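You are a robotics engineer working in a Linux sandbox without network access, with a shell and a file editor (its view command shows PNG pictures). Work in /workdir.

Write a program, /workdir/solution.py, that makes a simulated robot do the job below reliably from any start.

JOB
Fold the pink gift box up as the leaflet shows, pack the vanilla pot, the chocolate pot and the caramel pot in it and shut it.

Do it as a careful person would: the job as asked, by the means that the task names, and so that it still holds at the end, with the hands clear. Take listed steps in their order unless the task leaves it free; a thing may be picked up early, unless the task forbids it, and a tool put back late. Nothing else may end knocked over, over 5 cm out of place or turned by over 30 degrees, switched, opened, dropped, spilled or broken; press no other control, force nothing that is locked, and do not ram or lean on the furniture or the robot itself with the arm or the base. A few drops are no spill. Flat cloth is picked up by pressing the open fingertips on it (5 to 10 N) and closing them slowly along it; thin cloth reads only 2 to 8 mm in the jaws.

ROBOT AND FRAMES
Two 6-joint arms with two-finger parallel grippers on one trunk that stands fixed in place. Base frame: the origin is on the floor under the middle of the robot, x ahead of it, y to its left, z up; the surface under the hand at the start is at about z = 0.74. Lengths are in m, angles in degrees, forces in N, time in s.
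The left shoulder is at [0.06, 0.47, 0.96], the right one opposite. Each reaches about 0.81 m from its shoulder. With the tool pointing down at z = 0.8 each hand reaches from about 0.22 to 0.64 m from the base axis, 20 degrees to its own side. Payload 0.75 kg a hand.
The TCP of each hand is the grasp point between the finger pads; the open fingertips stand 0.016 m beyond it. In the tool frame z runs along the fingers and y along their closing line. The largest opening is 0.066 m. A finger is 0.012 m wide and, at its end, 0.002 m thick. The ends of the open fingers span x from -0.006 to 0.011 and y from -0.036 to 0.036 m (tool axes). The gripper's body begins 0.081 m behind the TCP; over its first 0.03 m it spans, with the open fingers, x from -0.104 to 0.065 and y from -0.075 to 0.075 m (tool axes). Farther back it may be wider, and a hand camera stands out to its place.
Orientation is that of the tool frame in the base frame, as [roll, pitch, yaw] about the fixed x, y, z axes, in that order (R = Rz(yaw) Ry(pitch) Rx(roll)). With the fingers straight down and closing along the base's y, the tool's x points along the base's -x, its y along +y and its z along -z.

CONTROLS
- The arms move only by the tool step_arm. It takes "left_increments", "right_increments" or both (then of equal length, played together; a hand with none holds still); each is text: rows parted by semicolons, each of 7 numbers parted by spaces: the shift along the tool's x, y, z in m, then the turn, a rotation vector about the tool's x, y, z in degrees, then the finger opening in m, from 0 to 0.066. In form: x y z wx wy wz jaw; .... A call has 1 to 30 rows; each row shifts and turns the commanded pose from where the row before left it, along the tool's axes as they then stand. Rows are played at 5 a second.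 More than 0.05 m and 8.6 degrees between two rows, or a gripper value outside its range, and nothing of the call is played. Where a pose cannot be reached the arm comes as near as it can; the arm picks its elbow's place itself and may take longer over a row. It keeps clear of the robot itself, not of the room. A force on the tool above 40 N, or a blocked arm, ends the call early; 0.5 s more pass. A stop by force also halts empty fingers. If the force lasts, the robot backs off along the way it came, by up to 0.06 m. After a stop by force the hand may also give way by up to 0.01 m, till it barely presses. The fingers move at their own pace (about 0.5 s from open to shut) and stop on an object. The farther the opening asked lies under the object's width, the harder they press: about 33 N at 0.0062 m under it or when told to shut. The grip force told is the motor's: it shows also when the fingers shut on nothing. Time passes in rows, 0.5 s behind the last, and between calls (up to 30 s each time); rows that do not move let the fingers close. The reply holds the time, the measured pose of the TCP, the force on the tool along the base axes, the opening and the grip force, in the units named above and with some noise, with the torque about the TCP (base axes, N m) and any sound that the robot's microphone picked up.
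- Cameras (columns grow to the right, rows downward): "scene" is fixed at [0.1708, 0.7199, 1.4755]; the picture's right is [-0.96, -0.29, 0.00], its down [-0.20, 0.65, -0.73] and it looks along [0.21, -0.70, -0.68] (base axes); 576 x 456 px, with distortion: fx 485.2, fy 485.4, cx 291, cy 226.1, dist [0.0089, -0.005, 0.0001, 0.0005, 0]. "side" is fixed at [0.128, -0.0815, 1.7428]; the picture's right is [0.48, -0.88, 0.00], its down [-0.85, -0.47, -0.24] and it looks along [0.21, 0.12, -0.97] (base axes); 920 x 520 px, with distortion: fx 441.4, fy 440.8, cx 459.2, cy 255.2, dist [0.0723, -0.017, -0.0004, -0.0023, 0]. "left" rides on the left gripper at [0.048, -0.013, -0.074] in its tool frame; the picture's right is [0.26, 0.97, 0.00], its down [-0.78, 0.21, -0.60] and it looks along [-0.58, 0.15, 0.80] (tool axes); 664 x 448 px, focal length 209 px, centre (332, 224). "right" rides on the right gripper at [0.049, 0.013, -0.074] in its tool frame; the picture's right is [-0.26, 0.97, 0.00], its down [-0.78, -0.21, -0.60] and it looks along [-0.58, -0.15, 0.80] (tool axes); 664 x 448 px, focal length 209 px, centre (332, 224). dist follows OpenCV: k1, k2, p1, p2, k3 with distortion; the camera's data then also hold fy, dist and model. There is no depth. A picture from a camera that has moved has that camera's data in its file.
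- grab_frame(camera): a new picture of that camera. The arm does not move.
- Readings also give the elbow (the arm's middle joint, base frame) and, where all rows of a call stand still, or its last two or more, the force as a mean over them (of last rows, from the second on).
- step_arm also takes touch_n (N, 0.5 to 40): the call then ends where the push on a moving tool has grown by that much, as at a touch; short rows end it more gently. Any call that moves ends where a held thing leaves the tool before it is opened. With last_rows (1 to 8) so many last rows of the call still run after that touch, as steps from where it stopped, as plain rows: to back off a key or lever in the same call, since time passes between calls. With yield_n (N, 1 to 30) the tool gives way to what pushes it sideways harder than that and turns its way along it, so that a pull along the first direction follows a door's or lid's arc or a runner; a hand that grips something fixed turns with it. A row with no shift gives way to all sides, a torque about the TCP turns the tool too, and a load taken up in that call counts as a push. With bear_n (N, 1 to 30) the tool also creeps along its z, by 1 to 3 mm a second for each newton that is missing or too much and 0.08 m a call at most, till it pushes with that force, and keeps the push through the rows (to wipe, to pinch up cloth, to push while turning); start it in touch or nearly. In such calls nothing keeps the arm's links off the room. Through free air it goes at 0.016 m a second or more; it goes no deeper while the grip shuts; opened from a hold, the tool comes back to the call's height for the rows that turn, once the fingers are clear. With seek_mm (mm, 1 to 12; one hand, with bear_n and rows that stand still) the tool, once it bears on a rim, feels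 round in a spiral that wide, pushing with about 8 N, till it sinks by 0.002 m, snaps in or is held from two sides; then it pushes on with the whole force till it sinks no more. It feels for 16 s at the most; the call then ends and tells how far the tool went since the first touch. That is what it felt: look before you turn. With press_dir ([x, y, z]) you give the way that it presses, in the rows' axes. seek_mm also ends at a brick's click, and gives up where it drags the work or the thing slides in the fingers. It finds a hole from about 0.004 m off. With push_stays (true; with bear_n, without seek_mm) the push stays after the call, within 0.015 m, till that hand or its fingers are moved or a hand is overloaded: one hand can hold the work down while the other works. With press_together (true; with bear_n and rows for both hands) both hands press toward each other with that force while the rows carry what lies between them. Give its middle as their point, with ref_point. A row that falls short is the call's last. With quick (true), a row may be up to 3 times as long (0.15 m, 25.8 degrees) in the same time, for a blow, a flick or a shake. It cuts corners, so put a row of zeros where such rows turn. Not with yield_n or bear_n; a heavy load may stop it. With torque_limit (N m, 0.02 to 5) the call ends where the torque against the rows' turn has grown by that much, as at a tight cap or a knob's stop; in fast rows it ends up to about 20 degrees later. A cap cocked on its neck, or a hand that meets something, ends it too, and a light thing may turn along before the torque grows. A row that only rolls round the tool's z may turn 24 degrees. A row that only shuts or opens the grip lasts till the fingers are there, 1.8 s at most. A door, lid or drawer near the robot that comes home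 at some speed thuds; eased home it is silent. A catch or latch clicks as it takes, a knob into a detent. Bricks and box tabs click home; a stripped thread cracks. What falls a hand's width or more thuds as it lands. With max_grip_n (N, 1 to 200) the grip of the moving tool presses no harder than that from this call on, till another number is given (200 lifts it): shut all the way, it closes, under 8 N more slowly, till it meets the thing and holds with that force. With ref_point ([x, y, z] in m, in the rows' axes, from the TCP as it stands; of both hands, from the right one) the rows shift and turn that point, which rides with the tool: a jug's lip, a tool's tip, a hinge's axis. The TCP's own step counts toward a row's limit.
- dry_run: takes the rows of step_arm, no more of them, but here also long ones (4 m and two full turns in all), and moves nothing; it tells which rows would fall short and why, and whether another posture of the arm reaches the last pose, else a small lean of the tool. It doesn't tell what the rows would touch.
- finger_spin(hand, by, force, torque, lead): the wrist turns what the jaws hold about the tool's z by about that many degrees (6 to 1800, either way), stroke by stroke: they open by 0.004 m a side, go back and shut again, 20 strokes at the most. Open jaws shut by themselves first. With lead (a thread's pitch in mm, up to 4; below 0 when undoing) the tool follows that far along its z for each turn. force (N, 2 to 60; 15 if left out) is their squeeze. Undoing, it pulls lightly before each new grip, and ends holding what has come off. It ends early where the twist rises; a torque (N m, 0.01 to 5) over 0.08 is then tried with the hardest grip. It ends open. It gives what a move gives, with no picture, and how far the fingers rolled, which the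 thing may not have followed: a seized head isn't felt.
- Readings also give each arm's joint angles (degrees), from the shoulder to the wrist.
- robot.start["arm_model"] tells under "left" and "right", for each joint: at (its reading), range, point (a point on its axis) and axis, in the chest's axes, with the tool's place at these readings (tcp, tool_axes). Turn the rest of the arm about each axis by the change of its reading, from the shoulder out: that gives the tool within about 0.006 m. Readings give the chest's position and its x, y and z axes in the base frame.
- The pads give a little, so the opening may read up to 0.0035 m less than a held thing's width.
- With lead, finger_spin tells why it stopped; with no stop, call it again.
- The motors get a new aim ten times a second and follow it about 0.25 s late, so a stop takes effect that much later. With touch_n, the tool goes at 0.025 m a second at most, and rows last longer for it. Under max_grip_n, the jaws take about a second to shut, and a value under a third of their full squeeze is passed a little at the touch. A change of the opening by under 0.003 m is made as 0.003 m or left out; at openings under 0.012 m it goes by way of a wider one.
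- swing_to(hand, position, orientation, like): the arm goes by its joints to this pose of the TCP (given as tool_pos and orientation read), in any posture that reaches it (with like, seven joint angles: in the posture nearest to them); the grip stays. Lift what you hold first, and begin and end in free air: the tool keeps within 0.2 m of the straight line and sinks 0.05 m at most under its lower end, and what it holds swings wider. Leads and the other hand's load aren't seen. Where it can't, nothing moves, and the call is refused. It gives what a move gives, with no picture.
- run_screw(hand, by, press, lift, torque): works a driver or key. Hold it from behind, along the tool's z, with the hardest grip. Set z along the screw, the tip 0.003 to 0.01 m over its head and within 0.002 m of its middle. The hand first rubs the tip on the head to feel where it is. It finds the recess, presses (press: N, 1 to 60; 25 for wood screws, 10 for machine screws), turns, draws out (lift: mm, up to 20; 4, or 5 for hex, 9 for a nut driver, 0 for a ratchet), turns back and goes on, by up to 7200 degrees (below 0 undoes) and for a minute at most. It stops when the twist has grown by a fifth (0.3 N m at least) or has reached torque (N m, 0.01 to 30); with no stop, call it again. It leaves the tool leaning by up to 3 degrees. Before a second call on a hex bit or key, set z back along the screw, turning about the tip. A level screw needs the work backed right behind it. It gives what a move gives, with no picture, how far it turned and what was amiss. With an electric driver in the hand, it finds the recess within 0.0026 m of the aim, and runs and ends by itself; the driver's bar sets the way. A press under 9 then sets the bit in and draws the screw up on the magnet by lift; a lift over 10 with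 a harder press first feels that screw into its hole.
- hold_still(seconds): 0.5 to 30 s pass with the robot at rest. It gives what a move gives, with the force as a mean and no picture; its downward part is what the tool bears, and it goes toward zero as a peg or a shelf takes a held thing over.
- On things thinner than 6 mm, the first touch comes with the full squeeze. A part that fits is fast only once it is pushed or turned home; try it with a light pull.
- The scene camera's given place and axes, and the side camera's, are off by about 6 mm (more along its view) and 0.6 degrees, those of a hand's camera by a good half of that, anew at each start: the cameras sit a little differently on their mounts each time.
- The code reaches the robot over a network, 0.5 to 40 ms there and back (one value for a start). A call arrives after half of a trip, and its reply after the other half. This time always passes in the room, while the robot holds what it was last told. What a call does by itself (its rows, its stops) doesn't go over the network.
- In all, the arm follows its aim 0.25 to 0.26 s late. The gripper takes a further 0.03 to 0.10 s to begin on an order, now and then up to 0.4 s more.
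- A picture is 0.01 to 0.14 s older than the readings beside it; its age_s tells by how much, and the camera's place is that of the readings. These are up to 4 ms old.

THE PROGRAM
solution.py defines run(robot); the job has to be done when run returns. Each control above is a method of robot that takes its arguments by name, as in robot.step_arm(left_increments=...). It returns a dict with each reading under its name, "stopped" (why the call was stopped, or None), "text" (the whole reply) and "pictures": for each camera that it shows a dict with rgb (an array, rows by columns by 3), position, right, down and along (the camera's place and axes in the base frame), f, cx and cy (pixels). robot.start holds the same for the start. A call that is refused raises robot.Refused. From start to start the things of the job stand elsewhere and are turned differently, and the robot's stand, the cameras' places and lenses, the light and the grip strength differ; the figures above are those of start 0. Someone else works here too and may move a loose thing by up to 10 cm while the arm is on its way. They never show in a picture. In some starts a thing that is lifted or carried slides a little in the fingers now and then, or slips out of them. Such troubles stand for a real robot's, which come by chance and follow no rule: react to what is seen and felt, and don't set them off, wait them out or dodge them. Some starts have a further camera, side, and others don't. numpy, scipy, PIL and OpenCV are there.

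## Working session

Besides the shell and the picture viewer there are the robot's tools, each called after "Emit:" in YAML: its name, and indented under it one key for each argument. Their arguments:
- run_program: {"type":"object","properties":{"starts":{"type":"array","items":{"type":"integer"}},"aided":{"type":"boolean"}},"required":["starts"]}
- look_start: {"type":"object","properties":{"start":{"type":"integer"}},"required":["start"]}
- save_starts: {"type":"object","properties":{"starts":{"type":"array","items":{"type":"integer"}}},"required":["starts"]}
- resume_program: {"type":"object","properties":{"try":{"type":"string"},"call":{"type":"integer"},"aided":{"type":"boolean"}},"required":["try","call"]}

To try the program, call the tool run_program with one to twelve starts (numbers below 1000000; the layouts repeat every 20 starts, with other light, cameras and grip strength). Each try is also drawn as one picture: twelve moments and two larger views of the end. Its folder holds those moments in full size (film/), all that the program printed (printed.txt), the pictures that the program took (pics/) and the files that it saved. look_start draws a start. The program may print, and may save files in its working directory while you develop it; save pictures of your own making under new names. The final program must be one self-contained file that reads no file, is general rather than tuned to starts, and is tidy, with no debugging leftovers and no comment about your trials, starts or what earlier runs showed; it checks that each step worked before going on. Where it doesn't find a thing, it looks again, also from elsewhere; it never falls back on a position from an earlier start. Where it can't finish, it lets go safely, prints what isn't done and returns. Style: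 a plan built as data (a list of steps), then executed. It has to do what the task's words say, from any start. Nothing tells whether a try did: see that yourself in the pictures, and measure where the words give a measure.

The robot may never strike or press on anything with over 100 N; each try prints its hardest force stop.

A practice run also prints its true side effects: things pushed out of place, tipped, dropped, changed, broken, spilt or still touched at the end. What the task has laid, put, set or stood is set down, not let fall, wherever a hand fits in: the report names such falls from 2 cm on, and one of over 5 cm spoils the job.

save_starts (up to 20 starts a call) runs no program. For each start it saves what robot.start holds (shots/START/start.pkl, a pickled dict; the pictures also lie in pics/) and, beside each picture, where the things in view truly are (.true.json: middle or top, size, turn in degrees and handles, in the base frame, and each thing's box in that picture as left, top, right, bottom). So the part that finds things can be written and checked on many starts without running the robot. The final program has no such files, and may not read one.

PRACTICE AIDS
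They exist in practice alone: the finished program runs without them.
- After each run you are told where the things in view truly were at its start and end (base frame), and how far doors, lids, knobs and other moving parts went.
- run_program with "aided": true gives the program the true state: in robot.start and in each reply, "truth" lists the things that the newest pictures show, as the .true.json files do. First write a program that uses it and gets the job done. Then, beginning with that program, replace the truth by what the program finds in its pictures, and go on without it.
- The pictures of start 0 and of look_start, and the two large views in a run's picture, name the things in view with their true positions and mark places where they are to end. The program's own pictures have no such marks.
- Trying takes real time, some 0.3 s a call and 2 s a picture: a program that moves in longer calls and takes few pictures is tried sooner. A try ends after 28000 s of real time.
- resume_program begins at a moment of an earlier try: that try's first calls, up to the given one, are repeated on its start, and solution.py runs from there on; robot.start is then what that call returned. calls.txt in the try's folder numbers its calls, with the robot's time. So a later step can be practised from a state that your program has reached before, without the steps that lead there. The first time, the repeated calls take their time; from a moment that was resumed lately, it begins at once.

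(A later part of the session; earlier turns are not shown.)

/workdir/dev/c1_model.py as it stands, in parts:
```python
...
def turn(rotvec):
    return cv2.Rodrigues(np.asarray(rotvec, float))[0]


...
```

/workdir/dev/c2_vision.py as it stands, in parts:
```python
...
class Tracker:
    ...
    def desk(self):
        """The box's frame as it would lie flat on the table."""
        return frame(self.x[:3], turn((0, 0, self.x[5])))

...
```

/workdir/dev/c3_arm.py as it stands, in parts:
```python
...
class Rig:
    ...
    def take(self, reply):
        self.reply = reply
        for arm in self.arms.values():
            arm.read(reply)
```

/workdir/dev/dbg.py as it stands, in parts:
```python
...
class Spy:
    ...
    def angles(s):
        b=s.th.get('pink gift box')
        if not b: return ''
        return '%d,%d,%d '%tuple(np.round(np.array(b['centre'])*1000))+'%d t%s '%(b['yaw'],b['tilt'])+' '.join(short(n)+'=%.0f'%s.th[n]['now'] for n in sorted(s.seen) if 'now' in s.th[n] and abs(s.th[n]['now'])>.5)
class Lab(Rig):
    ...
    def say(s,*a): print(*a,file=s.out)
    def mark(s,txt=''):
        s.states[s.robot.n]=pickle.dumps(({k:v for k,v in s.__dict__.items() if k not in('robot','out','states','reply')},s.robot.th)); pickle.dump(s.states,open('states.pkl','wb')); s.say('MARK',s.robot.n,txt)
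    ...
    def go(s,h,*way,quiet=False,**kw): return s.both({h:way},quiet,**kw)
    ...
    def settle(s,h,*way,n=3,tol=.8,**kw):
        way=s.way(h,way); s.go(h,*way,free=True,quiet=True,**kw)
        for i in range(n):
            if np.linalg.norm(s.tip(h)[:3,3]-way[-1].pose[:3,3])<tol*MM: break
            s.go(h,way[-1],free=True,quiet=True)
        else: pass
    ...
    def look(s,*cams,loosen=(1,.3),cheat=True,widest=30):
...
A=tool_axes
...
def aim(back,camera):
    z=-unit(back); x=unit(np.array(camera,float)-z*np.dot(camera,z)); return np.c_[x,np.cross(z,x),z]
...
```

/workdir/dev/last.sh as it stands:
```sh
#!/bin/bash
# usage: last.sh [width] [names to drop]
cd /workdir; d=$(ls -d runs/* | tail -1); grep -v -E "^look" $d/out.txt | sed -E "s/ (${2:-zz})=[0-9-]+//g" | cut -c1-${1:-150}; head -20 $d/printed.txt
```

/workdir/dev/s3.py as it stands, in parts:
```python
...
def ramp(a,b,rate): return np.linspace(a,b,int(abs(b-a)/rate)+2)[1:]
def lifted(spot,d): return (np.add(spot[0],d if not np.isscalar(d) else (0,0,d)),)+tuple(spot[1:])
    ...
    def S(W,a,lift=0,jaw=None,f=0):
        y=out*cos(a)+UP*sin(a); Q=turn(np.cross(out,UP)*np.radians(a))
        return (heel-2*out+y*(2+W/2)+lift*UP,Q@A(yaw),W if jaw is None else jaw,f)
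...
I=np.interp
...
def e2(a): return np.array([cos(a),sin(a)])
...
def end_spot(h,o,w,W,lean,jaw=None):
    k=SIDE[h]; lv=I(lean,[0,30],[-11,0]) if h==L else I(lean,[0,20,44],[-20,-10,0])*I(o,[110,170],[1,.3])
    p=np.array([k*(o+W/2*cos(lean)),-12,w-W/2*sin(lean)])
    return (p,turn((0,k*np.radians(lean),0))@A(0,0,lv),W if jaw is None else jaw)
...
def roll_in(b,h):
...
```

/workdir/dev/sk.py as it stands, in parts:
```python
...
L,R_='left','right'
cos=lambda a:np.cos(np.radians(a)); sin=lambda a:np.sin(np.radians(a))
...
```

```bash
cd /workdir; cat >> dev/s3.py <<'E'
def stagger(h,lean,reach,rise=25,W=60):
    """axes with the back fingertip higher than the front one, and further in by reach"""
    k=SIDE[h]; y=np.array([-k*reach,np.sqrt(W*W-reach**2-rise**2),rise])/W
    z=np.array([-k*sin(lean),0,-cos(lean)]); z[1]=-(z@y)/y[1]
    return aim(-z,np.cross(y,z)*np.sign(np.cross(y,z)[0])*k),y
def prop_spot(h,to,gap=0,f=0,W=60,r=46):
    k=SIDE[h]; lean=I(to,[50,90],[40,26]); R,y=stagger(h,lean,I(to,[50,90],[-10,8.5]))
    p=np.array([105.8,.75])+r*e2(to)+(.75+gap+I(to,[50,80],[3,0]))*e2(to-90)+5*e2(-lean)
    return (np.array([k*p[0],-27,p[1]])+y*(W/2+1),R,W,(-k*f,0,0))
def press_top(b,h,to=52,W=60):
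    k=SIDE[h]; S=lambda *a,**kw:prop_spot(h,*a,**kw)
    b.go(h,lifted(S(to,20),60)[:2]+(66,),far=True,free=True); b.look(h,loosen=(2,1))
    b.settle(h,S(to,14),n=1)
    b.go(h,*[S(t) for t in ramp(to,88,4)],free=True)
    b.go(h,S(90,0,1.5)); b.look(h); b.mark()
    R,y=stagger(h,26,8.5); back=(inv(b.tracker.desk())@b.tip(h))[:3,3]/MM+y*(W/2+1); b.say('back',back)
    def P(d,w,lean,reach,f,fa):
        R,y=stagger(h,lean,reach); return (np.array([back[0]-k*d,back[1],w])-y*(W/2+1),R,W,-f*np.array([k*cos(fa),0,sin(fa)]))
    for a in ((0,62,26,8.5,1,0),(0,61.5,24,10,4,70),(1,61,15,17,7,68),(2.3,60,5,23,11,72),(3,58.5,-2,27,15,85),(3,57,-6,29,19,90),(3,56,-8,30,23,90)):
        if not b.go(h,P(*a),step=.002,swing=3): break
    b.take(b.robot.hold_still(seconds=8)); b.look(h); b.say(b.robot.angles())
    b.go(h,P(3,59,-6,29,0,0),P(3,72,10,15,0,0),S(90),*[S(t) for t in ramp(90,56,8)],S(52,14),lifted(S(52,20),50))
E
cat > solution.py <<'E'
import sys; sys.path.insert(0,'/workdir/dev')
from s3 import *
def run(robot):
    b=Lab(robot,('063',240)); h=R_
    press_top(b,h); b.mark()
    roll_in(b,h)
    b.go(h,end_spot(h,100,16,6,0,0)+(10,))
    b.go(h,end_spot(h,96,23,16,0),end_spot(h,88,30,36,0),end_spot(h,88,50,56,10),end_spot(h,95,110,56,10)); b.look(h)
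E
```

```text
(no output)
```

Emit:
resume_program:
  try: "063_start6"
  call: 240
  aided: true

```text
start 6: the program ran to its end; ended at 608 s after 42 calls; force stops 0; side effects: gift box left back ear is still touched; picture: runs/064_start6/film.png
truly, at the start (base frame, m): pink gift box middle [0.35, 0.163, 0.741], turned -108.0 degrees; vanilla pot middle [0.341, -0.184, 0.771], turned -87.0 degrees; pink gift box inside top [0.354, 0.161, 0.742], turned -108.0 degrees; chocolate pot middle [0.428, -0.161, 0.771], turned -75.0 degrees; caramel pot middle [0.515, -0.138, 0.771], turned -63.0 degrees; pink gift box front wall middle [0.275, 0.187, 0.741], turned to 0.0 degrees (shut 90.0, open 0.0); pink gift box back wall middle [0.425, 0.138, 0.741], turned to -0.0 degrees (shut 90.0, open 0.0); pink gift box right outer wall middle [0.308, 0.035, 0.741], turned to -0.0 degrees (shut 90.0, open 0.0); pink gift box right front ear middle [0.237, 0.068, 0.741], turned to -0.0 degrees (shut 90.0, open 0.0); pink gift box right back ear middle [0.384, 0.019, 0.741], turned to 0.0 degrees (shut 90.0, open 0.0); pink gift box right wall top middle [0.299, 0.007, 0.741], turned to -0.0 degrees (shut 90.0, open 0.0); pot board middle [0.428, -0.161, 0.745], turned -75.0 degrees; pink gift box right inner wall middle [0.289, -0.022, 0.741], turned to -0.0 degrees (shut 90.0, open 0.0); pink gift box lid middle [0.499, 0.113, 0.741], turned to -0.0 degrees (shut 90.0, open 0.0); pink gift box left outer wall middle [0.392, 0.29, 0.741], turned to -0.0 degrees (shut 90.0, open 0.0); pink gift box right lid wing middle [0.463, 0.001, 0.741], turned to 0.0 degrees (shut 90.0, open 0.0)
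truly, at the end (base frame, m): pink gift box middle [0.349, 0.124, 0.741], turned -87.0 degrees; vanilla pot middle [0.341, -0.184, 0.771], turned -87.0 degrees; pink gift box inside top [0.353, 0.124, 0.742], turned -87.0 degrees; chocolate pot middle [0.428, -0.161, 0.771], turned -75.0 degrees; caramel pot middle [0.515, -0.138, 0.771], turned -63.0 degrees; pink gift box left back ear middle [0.372, 0.23, 0.767], turned to 86.3 degrees (shut 90.0, open 0.0); pink gift box left front ear middle [0.313, 0.228, 0.769], turned to 83.6 degrees (shut 90.0, open 0.0); pink gift box left outer wall middle [0.343, 0.258, 0.741], turned to 0.7 degrees (shut 90.0, open 0.0); pink gift box left wall top middle [0.341, 0.288, 0.742], turned to 0.7 degrees (shut 90.0, open 0.0); pink gift box left lid wing middle [0.414, 0.245, 0.844], turned to 12.0 degrees (shut 90.0, open 0.0); pink gift box left inner wall middle [0.34, 0.315, 0.754], turned to 24.1 degrees (shut 90.0, open 0.0); pink gift box back wall middle [0.399, 0.126, 0.769], turned to 91.6 degrees (shut 90.0, open 0.0); pink gift box front wall middle [0.296, 0.121, 0.769], turned to 86.3 degrees (shut 90.0, open 0.0); pink gift box lid middle [0.422, 0.127, 0.841], turned to -30.7 degrees (shut 90.0, open 0.0); pink gift box right front ear middle [0.323, 0.018, 0.769], turned to 88.0 degrees (shut 90.0, open 0.0); pink gift box right inner wall middle [0.356, -0.026, 0.782], turned to 78.3 degrees (shut 90.0, open 0.0)
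truly, parts that move: pink gift box front wall turns from 90 (shut) to 0 (open) degrees: 0 at the start, 0 to 86.3 on the way, 86.3 at the end; pink gift box back wall turns from 90 (shut) to 0 (open) degrees: -0 at the start, -0 to 91.6 on the way, 91.6 at the end; pink gift box right outer wall turns from 90 (shut) to 0 (open) degrees: -0 at the start, -0 to 90.5 on the way, 14.9 at the end; pink gift box right front ear turns from 90 (shut) to 0 (open) degrees: -0 at the start, -0 to 89.9 on the way, 88 at the end; pink gift box right back ear turns from 90 (shut) to 0 (open) degrees: 0 at the start, 0 to 89.9 on the way, 86.5 at the end; pink gift box right wall top turns from 90 (shut) to 0 (open) degrees: -0 at the start, -0 to 53.1 on the way, 30.1 at the end; pink gift box right inner wall turns from 90 (shut) to 0 (open) degrees: -0 at the start, -0 to 128.1 on the way, 78.3 at the end; pink gift box lid turns from 90 (shut) to 0 (open) degrees: -0 at the start, -30.7 to -0 on the way, -30.7 at the end
```

```bash
cd /workdir; dev/last.sh 200 'li|lo|lt|lw|lbe|lfe'
```

```text
241 r 161,1,92 e -1.0,1.3,-1.7 F -7,3,-3 j65.6/0 | 344,124,741 -89 t0 rfe=88 ri=79 ro=52 rt=27
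245 r 109,1,57 e 25.4,0.2,-7.1 F 0,-1,-0 j59.5/0 | 344,125,741 -90 t0 rbe=88 rfe=88 ri=79 ro=62 rt=27
246 r 107,1,57 e 27.3,-0.2,-7.2 F 1,-0,0 j59.5/0 | 343,125,741 -90 t0 rbe=89 rfe=88 ri=79 ro=62 rt=27
MARK 247 
back [130.7  29.2  63. ]
248 r 135,1,49 e 26.6,-1.8,-4.4 F -6,3,-5 j59.5/0 | 344,125,741 -90 t0 rbe=88 rfe=88 ri=79 ro=52 rt=27
249 r 136,2,49 e 25.1,-3.3,-12.0 F 4,-3,3 j59.5/0 | 344,125,741 -90 t0 rbe=88 rfe=88 ri=79 ro=52 rt=27
250 r 138,2,48 e 22.6,-6.0,-13.1 F 3,-3,3 j59.5/0 | 344,125,741 -90 t0 rbe=88 rfe=88 ri=79 ro=52 rt=27
251 r 140,4,47 e 18.3,-7.9,-15.8 F 7,-2,3 j59.5/0 | 344,125,741 -90 t0 rbe=88 rfe=88 ri=79 ro=52 rt=27
252 r 142,5,46 e 21.1,-8.1,-27.7 F 6,-3,3 j59.5/0 | 344,125,741 -90 t0 rbe=88 rfe=88 ri=79 ro=52 rt=27
253 r 143,5,44 e 20.5,-7.0,-30.3 F 10,-5,11 j59.5/0 | 344,124,741 -90 t0 rbe=88 rfe=88 ri=79 ro=52 rt=27
254 r 143,6,43 e 18.9,-7.6,-29.7 F 16,-9,25 j59.2/0 | 343,124,741 -90 t0 rbe=88 rfe=88 ri=79 ro=52 rt=27
343,124,741 -90 t0 rbe=88 rfe=88 ri=79 ro=52 rt=27
257 r 161,1,82 e -0.2,5.5,-21.7 F -5,3,-4 j59.5/0 | 344,125,741 -90 t0 rbe=88 rfe=88 ri=79 ro=52 rt=27
MARK 257 
258 r 122,-12,107 e 39.4,19.3,-46.7 F -3,1,-3 j53.7/0 | 344,125,741 -90 t0 rbe=88 rfe=88 ri=79 ro=52 rt=27
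260 r 122,-12,47 e 27.1,76.4,5.0 F 2,-4,3 j53.7/0 | 352,121,741 -85 t0 rbe=88 ri=79 ro=52 rt=27
MISS 0.011251770224458795
261 r 86,-12,64 e 47.5,48.9,-36.2 F 1,1,4 j53.4/0 | 346,127,741 -89 t0 rbe=87 rfe=88 ri=127 rt=38
262 r 92,-12,54 e 19.4,60.6,9.1 F -2,1,4 j44.5/0 | 349,125,741 -87 t0 rbe=87 rfe=88 ri=105 ro=18 rt=31
264 r 88,-12,48 e 42.1,66.3,-2.1 F 3,-3,-1 j40.5/0 | 349,125,741 -87 t0 rbe=87 rfe=88 ri=112 ro=11 rt=34
265 r 88,-12,41 e 9.3,61.6,32.4 F 0,-0,2 j40.5/0 | 350,125,741 -87 t0 rbe=87 rfe=88 ri=97 ro=24 rt=30
267 r 91,-12,35 e 21.6,70.7,33.0 F 6,-3,3 j35.4/0 | 349,124,741 -87 t0 rbe=87 rfe=88 ri=100 ro=16 rt=30
269 r 94,-12,28 e -5.7,55.7,38.5 F -2,1,-2 j29.2/0 | 349,124,741 -87 t0 rbe=86 rfe=88 ri=100 ro=9
271 r 97,-12,23 e 2.4,59.6,47.5 F 2,-0,-1 j23.5/0 | 349,124,741 -87 t0 rbe=86 rfe=88 ri=82 ro=8
273 r 100,-12,20 e -20.3,42.6,51.3 F -3,2,-6 j16.3/0 | 349,124,741 -87 t0 rbe=86 rfe=88 ri=78 ro=13
275 r 102,-12,19 e -14.1,39.0,57.9 F 3,-1,0 j10.2/0 | 349,124,741 -87 t0 rbe=86 rfe=88 ri=78 ro=14
277 r 103,-12,18 e -26.2,19.5,58.1 F -2,1,-5 j0.0/20 | 349,124,741 -87 t0 rbe=86 rfe=88 ri=78 ro=14
279 r 103,-12,18 e -26.3,18.9,69.8 F 4,-1,2 j0.0/20 | 349,124,741 -87 t0 rbe=86 rfe=88 ri=78 ro=15
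MARK 279 
280 r 103,-12,16 e -28.4,-5.9,63.0 F -6,3,-6 j0.0/21 | 349,124,741 -87 t0 F=86 rbe=86 rfe=88 ri=78 ro=15
281 r 123,-12,105 e 30.3,-90.1,26.5 F -5,3,-4 j56.1/0 | 349,124,741 -87 t0 B=92 F=86 L=-31 rfe=88 ri=78
```

```bash
cd /workdir; cat >> dev/s3.py <<'E'
def edge_spot(h,p,lean,f=0,fa=90):
    """closed finger with the inner edge of its tip at p=(o,w)"""
    k=SIDE[h]; R=turn((0,k*np.radians(lean),0))@A(90,0,-14 if h==R_ else 3); p=np.array(p)+5*e2(-lean)
    return (np.array([k*p[0],-5,p[1]]),R,0,-f*np.array([k*cos(fa),0,sin(fa)]))
def press_top(b,h,to=52):
    k=SIDE[h]; S=lambda *a,**kw:edge_spot(h,*a,**kw)
    O=lambda t,g=0,r=47:S(np.array([105.8,.75])+r*e2(t)+(1+g+I(t,[50,75],[3,0]))*e2(t-90),I(t,[50,90],[36,30]))
    b.go(h,lifted(O(to,20),60)[:2]+(66,),far=True,free=True); b.look(h,loosen=(2,1))
    b.settle(h,O(to,14),n=1)
    b.go(h,*[O(t) for t in ramp(to,89,4)],free=True)
    b.look(h); b.mark()
    b.go(h,S((107,57),30),S((105,62),30),step=.003,free=True)
    b.go(h,S((101,64),30),S((98,64.5),30,1),step=.002)
    for p,lean,f,fa in (((97.5,64),26,4,70),((96.5,62.5),16,7,68),((95.5,60.5),7,11,72),((94.5,58),0,15,85),((94.5,56.5),-3,19,90),((94.5,55),-5,23,90)):
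        if not b.go(h,S(p,lean,f,fa),step=.002,swing=3): break
    b.take(b.robot.hold_still(seconds=8)); b.look(h); b.say(b.robot.angles())
    b.go(h,S((94.5,58),-3),S((100,62),15),S((107,58),30),*[O(t) for t in ramp(88,56,8)],O(52,14),lifted(O(52,20),50))
E
cat > solution.py <<'E'
import sys; sys.path.insert(0,'/workdir/dev')
from s3 import *
def run(robot):
    b=Lab(robot,('063',240)); h=R_
    press_top(b,h); b.mark()
    roll_in(b,h)
    b.go(h,end_spot(h,100,16,6,0,0)+(10,))
    b.go(h,end_spot(h,96,23,16,0),end_spot(h,88,30,36,0),end_spot(h,88,50,56,10),end_spot(h,95,110,56,10)); b.look(h)
E
```

```text
(no output)
```

Emit:
resume_program:
  try: "063_start6"
  call: 240
  aided: true

```text
start 6: the program ran to its end; ended at 585 s after 34 calls; force stops 1, the hardest at 41 N; side effects: gift box left back ear is still touched; picture: runs/065_start6/film.png
truly, at the start (base frame, m): pink gift box middle [0.35, 0.163, 0.741], turned -108.0 degrees; vanilla pot middle [0.341, -0.184, 0.771], turned -87.0 degrees; pink gift box inside top [0.354, 0.161, 0.742], turned -108.0 degrees; chocolate pot middle [0.428, -0.161, 0.771], turned -75.0 degrees; caramel pot middle [0.515, -0.138, 0.771], turned -63.0 degrees; pink gift box front wall middle [0.275, 0.187, 0.741], turned to 0.0 degrees (shut 90.0, open 0.0); pink gift box back wall middle [0.425, 0.138, 0.741], turned to -0.0 degrees (shut 90.0, open 0.0); pink gift box right outer wall middle [0.308, 0.035, 0.741], turned to -0.0 degrees (shut 90.0, open 0.0); pink gift box right front ear middle [0.237, 0.068, 0.741], turned to -0.0 degrees (shut 90.0, open 0.0); pink gift box right back ear middle [0.384, 0.019, 0.741], turned to 0.0 degrees (shut 90.0, open 0.0); pink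 gift box right wall top middle [0.299, 0.007, 0.741], turned to -0.0 degrees (shut 90.0, open 0.0); pot board middle [0.428, -0.161, 0.745], turned -75.0 degrees; pink gift box right inner wall middle [0.289, -0.022, 0.741], turned to -0.0 degrees (shut 90.0, open 0.0); pink gift box lid middle [0.499, 0.113, 0.741], turned to -0.0 degrees (shut 90.0, open 0.0); pink gift box left outer wall middle [0.392, 0.29, 0.741], turned to -0.0 degrees (shut 90.0, open 0.0); pink gift box right lid wing middle [0.463, 0.001, 0.741], turned to 0.0 degrees (shut 90.0, open 0.0)
truly, at the end (base frame, m): pink gift box middle [0.325, 0.18, 0.741], turned -112.0 degrees; vanilla pot middle [0.341, -0.184, 0.771], turned -87.0 degrees; pink gift box inside top [0.329, 0.179, 0.742], turned -112.0 degrees; chocolate pot middle [0.428, -0.161, 0.771], turned -75.0 degrees; caramel pot middle [0.515, -0.138, 0.771], turned -63.0 degrees; pink gift box left back ear middle [0.389, 0.255, 0.767], turned to 116.8 degrees (shut 90.0, open 0.0); pink gift box left front ear middle [0.337, 0.29, 0.769], turned to 83.6 degrees (shut 90.0, open 0.0); pink gift box left outer wall middle [0.376, 0.304, 0.741], turned to -0.0 degrees (shut 90.0, open 0.0); pink gift box right inner wall middle [0.268, 0.041, 0.793], turned to 53.6 degrees (shut 90.0, open 0.0); pink gift box right lid wing middle [0.35, 0.042, 0.841], turned to 0.1 degrees (shut 90.0, open 0.0); pink gift box left lid wing middle [0.436, 0.262, 0.843], turned to 12.0 degrees (shut 90.0, open 0.0); pink gift box left wall top middle [0.387, 0.332, 0.742], turned to 0.7 degrees (shut 90.0, open 0.0); pink gift box back wall middle [0.371, 0.161, 0.769], turned to 92.0 degrees (shut 90.0, open 0.0); pink gift box right wall top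 middle [0.265, 0.033, 0.765], turned to 34.3 degrees (shut 90.0, open 0.0); pink gift box front wall middle [0.276, 0.2, 0.769], turned to 85.9 degrees (shut 90.0, open 0.0); pink gift box left inner wall middle [0.398, 0.357, 0.753], turned to 24.2 degrees (shut 90.0, open 0.0)
truly, parts that move: pink gift box front wall turns from 90 (shut) to 0 (open) degrees: 0 at the start, 0 to 85.9 on the way, 85.9 at the end; pink gift box back wall turns from 90 (shut) to 0 (open) degrees: -0 at the start, -0 to 92.2 on the way, 92 at the end; pink gift box right outer wall turns from 90 (shut) to 0 (open) degrees: -0 at the start, -0 to 90.5 on the way, 0 at the end; pink gift box right front ear turns from 90 (shut) to 0 (open) degrees: -0 at the start, -0 to 167 on the way, 86.2 at the end; pink gift box right back ear turns from 90 (shut) to 0 (open) degrees: 0 at the start, 0 to 166.7 on the way, 98.2 at the end; pink gift box right wall top turns from 90 (shut) to 0 (open) degrees: -0 at the start, -0 to 94.5 on the way, 34.3 at the end; pink gift box right inner wall turns from 90 (shut) to 0 (open) degrees: -0 at the start, -0 to 128.1 on the way, 53.6 at the end; pink gift box lid turns from 90 (shut) to 0 (open) degrees: -0 at the start, -0 to -0 on the way, -0 at the end
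```

```bash
cd /workdir; dev/last.sh 200 'li|lo|lt|lw|lbe|lfe'
```

```text
241 r 158,-5,80 e -0.2,1.5,-1.2 F -7,4,-2 j65.6/0 | 344,124,741 -89 t0 rbe=88 rfe=88 ri=79 ro=52 rt=27
244 r 112,-5,45 e 2.0,0.8,-1.8 F 6,-4,2 j0.0/22 | 334,130,741 -95 t0 rbe=89 rfe=88 ri=79 ro=80 rt=27
MARK 245 
246 r 109,-5,59 e -0.7,1.5,-0.1 F 1,-0,-5 j0.0/22 | 330,132,741 -97 t0 rbe=89 rfe=89 ri=79 ro=85 rt=27
247 r 102,-5,62 e -0.4,1.0,0.9 F 7,-3,5 j0.0/22 | 330,133,741 -98 t0 rbe=89 rfe=89 ri=79 ro=83 rt=29
248 r 102,-5,62 e -1.6,1.0,0.3 F 6,-2,6 j0.0/22 | 330,133,741 -98 t0 rbe=89 rfe=89 ri=79 ro=84 rt=38
249 r 101,-5,61 e -0.4,0.9,-0.4 F 7,-1,7 j0.0/22 | 330,133,741 -98 t0 rbe=89 rfe=89 ri=79 ro=83 rt=46
250 r 100,-5,60 e -1.2,0.8,-0.4 F 5,-1,12 j0.0/21 | 330,133,741 -98 t0 rbe=89 rfe=89 ri=76 ro=84 rt=52
251 r 100,-5,58 e 0.1,0.6,-0.8 F 8,-2,18 j0.0/22 | 330,133,741 -98 t0 rbe=89 rfe=89 ri=43 ro=83 rt=74
252 r 99,-5,57 e 0.8,0.6,-1.3 F 7,-2,21 j0.0/22 | 330,133,741 -98 t0 rbe=90 rfe=88 ri=8 ro=82 rt=94
253 r 99,-5,55 e 0.9,0.8,-0.1 F 11,-3,26 j0.0/22 | 330,133,741 -98 t0 rbe=90 rfe=89 ri=11 ro=82 rt=93
330,133,741 -98 t0 rbe=89 rfe=89 ri=10 ro=82 rt=93
256 r 158,-5,70 e -13.9,1.7,-38.1 F -5,1,-4 j0.0/22 | 328,134,741 -99 t0 rbe=87 rfe=80 ri=61 ro=18 rt=65
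MARK 256 
257 r 122,-12,107 e -11.2,0.6,-46.8 F -1,-1,-4 j54.1/1 | 319,141,741 -104 t0 rbe=88 rfe=88 ri=49 ro=53 rt=54
259 r 122,-12,47 e -25.0,9.5,-11.1 F 6,-0,18 j55.4/4 | 318,151,741 -108 t0 rbe=108 rfe=107 ri=79 ro=54 rt=39
260 r 86,-12,64 e -17.2,3.8,-30.8 F 19,-1,20 j55.8/6 | 319,166,741 -110 t0 rbe=165 rfe=166 ri=86 ro=69 rt=30
261 r 92,-12,54 e -40.2,3.4,-20.4 F 16,-2,22 j54.1/24 | 325,181,741 -111 t0 B=92 rbe=166 rfe=167 ri=105 ro=71 rt=9
STOP stopped in row 1 (right hand): the force on the tool passed its limit at 41 N (the readings are from after the
262 r 88,-12,48 e -46.0,3.1,-12.7 F -4,1,1 j49.3/11 | 330,194,741 -113 t0 B=92 rbe=167 rfe=167 ri=96 ro=70 rt=19
264 r 88,-12,41 e -8.0,0.7,11.7 F 6,-1,8 j39.8/2 | 324,180,741 -113 t0 rbe=103 rfe=105 ri=78 ro=62 rt=38
265 r 90,-12,35 e -9.8,0.2,20.8 F 6,-1,15 j35.0/0 | 324,180,741 -113 t0 rbe=102 rfe=94 ri=77 ro=60 rt=40
266 r 94,-12,28 e -14.4,0.4,27.7 F -6,-2,24 j28.6/0 | 324,180,741 -113 t0 rbe=100 rfe=87 ri=76 ro=58 rt=40
267 r 96,-12,23 e -19.0,0.6,32.5 F -2,-1,25 j24.1/2 | 324,180,741 -113 t0 rbe=98 rfe=85 ri=76 ro=57 rt=40
268 r 100,-12,20 e -23.0,0.3,35.3 F -16,1,26 j17.3/4 | 324,180,741 -113 t0 rbe=98 rfe=85 ri=74 ro=54 rt=44
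269 r 102,-12,19 e -18.1,-1.4,33.4 F -1,-2,24 j10.5/1 | 324,180,741 -113 t0 rbe=98 rfe=84 ri=54 ro=41 rt=66
270 r 103,-12,18 e -1.3,1.1,0.9 F -2,-1,3 j0.0/20 | 325,180,741 -112 t0 rbe=98 rfe=86 ri=91 rt=62
271 r 103,-12,18 e 0.4,1.5,-0.3 F 11,-1,3 j0.0/20 | 325,180,741 -112 t0 B=92 rbe=98 rfe=86 ri=93 rt=61
MARK 271 
272 r 103,-12,16 e 5.3,1.0,-11.0 F 5,-1,6 j0.0/20 | 325,180,741 -112 t0 B=92 rbe=98 rfe=86 ri=119 rt=64
273 r 123,-12,105 e 1.1,2.4,-0.5 F -0,1,-5 j56.1/0 | 325,180,741 -112 t0 B=92 F=86 ri=54 rt=34
```

```bash
cd /workdir; ls dev; wc -l dev/*.py; cat dev/c1_model.py
```

```text
__pycache__
an1.py
an2.py
an3.py
an4.py
an5.py
box0.py
c1_model.py
c2_vision.py
c3_arm.py
cam.py
dbg.py
fing.py
flat.png
kin.py
last.sh
lib0.py
lib1.py
m_scene.png
mont.py
off.py
s2.py
s3.py
show.py
sk.py
t.png
t1.py
t2.png
t2.py
t3.py
test1.py
    25 dev/an1.py
    21 dev/an2.py
    36 dev/an3.py
    26 dev/an4.py
    29 dev/an5.py
    46 dev/box0.py
   207 dev/c1_model.py
   289 dev/c2_vision.py
   183 dev/c3_arm.py
    24 dev/cam.py
   106 dev/dbg.py
    50 dev/fing.py
    30 dev/kin.py
    31 dev/lib0.py
    72 dev/lib1.py
     9 dev/mont.py
    56 dev/off.py
   205 dev/s2.py
   268 dev/s3.py
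    16 dev/show.py
   158 dev/sk.py
    32 dev/t1.py
     8 dev/t2.py
    34 dev/t3.py
    16 dev/test1.py
  1977 total
import cv2
import numpy as np
from scipy.spatial.transform import Rotation

MM = 0.001
HANDS = ("left", "right")
TABLE_Z = 0.74
inv = np.linalg.inv


# ---------------------------------------------------------------- geometry

def unit(v):
    v = np.asarray(v, float)
    return v / (np.linalg.norm(v, axis=-1, keepdims=True) + 1e-12)


def turn(rotvec):
    return cv2.Rodrigues(np.asarray(rotvec, float))[0]


def turn_of(matrix):
    return Rotation.from_matrix(matrix[:3, :3]).as_rotvec()


def frame(position=(0, 0, 0), axes=np.eye(3)):
    pose = np.eye(4)
    pose[:3, :3], pose[:3, 3] = axes, position
    return pose


def hinge(point, axis, angle):
    axes = turn(axis * angle)
    return frame(point - axes @ point, axes)


def apply(pose, points):
    return np.asarray(points) @ pose[:3, :3].T + pose[:3, 3]


def twists_of(pose):
    """Six rows (spin, velocity): shifts along the pose's axes, then turns about them."""
    axes = pose[:3, :3].T
    return np.block([[np.zeros((3, 3)), axes], [axes, np.cross(pose[:3, 3], axes)]])


def nudge(six):
    return frame(six[:3], turn(six[3:]))


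def corners(x, y, z):
    return np.array([(a, b, c) for a in x for b in y for c in z], float)


# ---------------------------------------------------------------- the box
# Box frame: u to the right, v to the back, w up, from the table under the floor's middle.

CARD = 1.5 * MM


class Panel:
    def __init__(self, name, parent, outline, mirror=(1, 1)):
        """The outline (mm, on the flat blank) begins with the crease to the parent."""
        self.name, self.parent = name, parent
        flat = np.array(outline, float) * mirror * MM
        self.outline = np.c_[flat, np.full(len(flat), CARD / 2)]
        self.middle = self.outline.mean(0)
        along = unit(np.roll(self.outline, -1, 0) - self.outline)
        outward = np.cross(along, (0, 0, 1))
        self.outward = outward * np.sign(((self.outline - self.middle) * outward).sum(1))[:, None]
        self.pivot, self.axis = self.outline[0], np.cross(-self.outward[0], (0, 0, 1))


def make_panels():
    wall = [(-103.5, 51), (103.5, 51), (103.5, 106.8), (-103.5, 106.8)]
    ear = [(103.5, 53.8), (103.5, 105), (126, 104.7), (151, 90.3), (151, 56.5), (148.5, 54)]
    wing = [(97.5, 202), (97.5, 108), (110, 112), (124, 121.5), (136.5, 136), (146.8, 153), (146.8, 185)]
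    tuck = [(94.2, 206), (94.2, 238), (91.5, 247), (85, 254), (76, 257)]
    panels = [
        Panel("floor", None, [(-105.8, -51), (105.8, -51), (105.8, 51), (-105.8, 51)]),
        Panel("front", "floor", wall, (1, -1)),
        Panel("back", "floor", wall),
        Panel("lid", "back", [(-97.5, 106.8), (97.5, 106.8), (97.5, 206), (-97.5, 206)]),
        Panel("tuck", "lid", [(-94.2, 206)] + tuck + [(-u, v) for u, v in tuck[:0:-1]]),
    ]
    for side, s in zip(HANDS, (-1, 1)):
        panels += [
            Panel(side + " front ear", "front", ear, (s, -1)),
            Panel(side + " back ear", "back", ear, (s, 1)),
            Panel(side + " outer", "floor", [(105.8, -51.5), (105.8, 51.5), (161.7, 51.5), (161.7, -51.5)], (s, 1)),
            Panel(side + " top", side + " outer", [(161.7, -49), (161.7, 49), (166.7, 49), (166.7, -49)], (s, 1)),
            Panel(side + " inner", side + " top", [(166.7, -49), (166.7, 49), (221, 46), (221, -46)], (s, 1)),
            Panel(side + " wing", "lid", wing, (s, 1)),
        ]
    return panels


PANELS = make_panels()
INDEX = {p.name: i for i, p in enumerate(PANELS)}


def make_carries():
    """carries[i, j]: folding panel i takes panel j along."""
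    carries = np.eye(len(PANELS), dtype=bool)
    for j, panel in enumerate(PANELS[1:], 1):
        carries[:, j] |= carries[:, INDEX[panel.parent]]
    return carries


CARRIES = make_carries()


def panel_poses(base, angles):
    poses = [base]
    for panel, angle in zip(PANELS[1:], angles):
        poses.append(poses[INDEX[panel.parent]] @ hinge(panel.pivot, panel.axis, angle))
    return np.array(poses)


def make_rims(spacing=4 * MM):
    """Points along all panel borders: place, outward way, panel, and the panel joined there (or -1)."""
    rims = []
    for i, panel in enumerate(PANELS):
        for k, (a, b) in enumerate(zip(panel.outline, np.roll(panel.outline, -1, 0))):
            count = int(np.linalg.norm(b - a) / spacing)
            for share in (np.arange(count) + 0.5) / max(count, 1):
                point = a + share * (b - a)
                probe = point + panel.outward[k] * 0.5 * MM
                joined = [j for j, other in enumerate(PANELS)
                          if j != i and (((probe - other.outline) * other.outward).sum(1) < 0).all()]
                thumb_notch = panel.name == "front" and k == 2 and abs(point[0]) < 11 * MM
                tab = panel.name.endswith("inner") and k == 2 and abs(point[1]) < 10 * MM
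                if not (thumb_notch or tab):
                    rims.append((point, panel.outward[k], i, joined[0] if joined else -1))
    return [np.array(column) for column in zip(*rims)]


RIM_POINT, RIM_OUT, RIM_PANEL, RIM_JOINED = make_rims()


def ray_hits(poses, eye, points):
    """For each panel and point: where the ray from the eye meets the panel (1 at the point), else inf."""
    hits = np.full((len(PANELS), len(points)), np.inf)
    for i, (panel, pose) in enumerate(zip(PANELS, poses)):
        back = inv(pose)
        start = apply(back, eye)
        way = apply(back, points) - start
        reach = (CARD / 2 - start[2]) / (way[:, 2] + 1e-12)
        met = start + reach[:, None] * way
        inside = (met @ panel.outward.T <= (panel.outline * panel.outward).sum(1)).all(1) & (reach > 0)
        hits[i, inside] = reach[inside]
    return hits


# ---------------------------------------------------------------- the robot

TIP = frame(np.array([3.3, 0, 17.5]) * MM)
FINGER = np.array([(8.3, 0, 17.5), (-1.6, 0, 17.5), (8.3, 2.5, 17.5), (-1.6, 2.5, 17.5), (20, 26.5, -38),
                   (-22, 26.5, -38), (-27, 7, -50), (-27, 27, -50), (25, 7.5, -54), (25, 27, -54)]) * MM
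CARRIAGE = corners((-20, 20), (7.5, 28), (-54, -71)) * MM
BODY = [corners((-30, 28), (-75, 75), (-81, -105)) * MM, corners((-104, -55), (-22, 22), (-85, -140)) * MM,
        corners((-60, 30), (-28, 28), (-100, -190)) * MM, corners((30, 65), (-26, 26), (-66, -98)) * MM]
FINGER_EDGES = np.array([[(-2.8, 0.5, 14.2), (-23.8, 6.4, -42.4)], [(6.3, 0.2, 17.5), (0.4, 0.2, 17.5)],
                         [(8.4, 4.2, 15.0), (14.5, 16.8, -14.9)]]) * MM


class Chain:
    """The six moving joints of one arm."""
    JOINTS = [0, 1, 3, 4, 5, 6]

    def __init__(self, model, chest):
        self.rest = np.radians(model["at"])[self.JOINTS]
        self.limits = np.radians(model["range"])[self.JOINTS]
        self.points = apply(chest, np.array(model["point"])[self.JOINTS])
        self.axes = unit(np.array(model["axis"])[self.JOINTS]) @ chest[:3, :3].T
        self.tool = chest @ frame(model["tcp"], Rotation.from_matrix(np.transpose(model["tool_axes"])).as_matrix())

    def forward(self, joints):
        """Tool pose, and a point and the axis of each joint."""
        pose, points, axes = np.eye(4), [], []
        for point, axis, angle in zip(self.points, self.axes, joints - self.rest):
            points.append(apply(pose, point))
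            axes.append(pose[:3, :3] @ axis)
            pose = pose @ hinge(point, axis, angle)
        return pose @ self.tool, np.array(points), np.array(axes)

    def solve(self, goal, joints):
        """Joint angles near the given ones for a tool pose, and by how much they miss it (m)."""
        joints = np.array(joints, float)
        for _ in range(50):
            pose, points, axes = self.forward(joints)
            miss = np.r_[goal[:3, 3] - pose[:3, 3], 0.2 * turn_of(goal[:3, :3] @ pose[:3, :3].T)]
            if np.linalg.norm(miss) < 2e-5:
                break
            jacobian = np.vstack([np.cross(axes, pose[:3, 3] - points).T, 0.2 * axes.T])
            step = jacobian.T @ np.linalg.solve(jacobian @ jacobian.T + 2e-5 * np.eye(6), miss)
            joints = np.clip(joints + step * min(1, 0.25 / np.abs(step).max()), *self.limits.T)
        return joints, np.linalg.norm(miss)

    def posture(self, goal):
        """Joint angles for a tool pose, with the elbow up and the wrist unflipped."""
        way = goal[:3, 3] - 0.15 * goal[:3, 2] - self.points[0]
        side = np.sign(self.points[0][1])
        seed = np.r_[-side * np.arctan2(way[1], way[0]), np.radians([25, 100, 0, 55, 0])]
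        seed[5] = turn_of(inv(self.forward(seed)[0]) @ goal) @ self.tool[:3, :3].T @ self.axes[5]
        tries = [self.solve(goal, seed + (0, 0, 0, 0, 0, shift)) for shift in (0, -2 * np.pi * np.sign(seed[5]))]
        return min(tries, key=lambda found: found[1])
```

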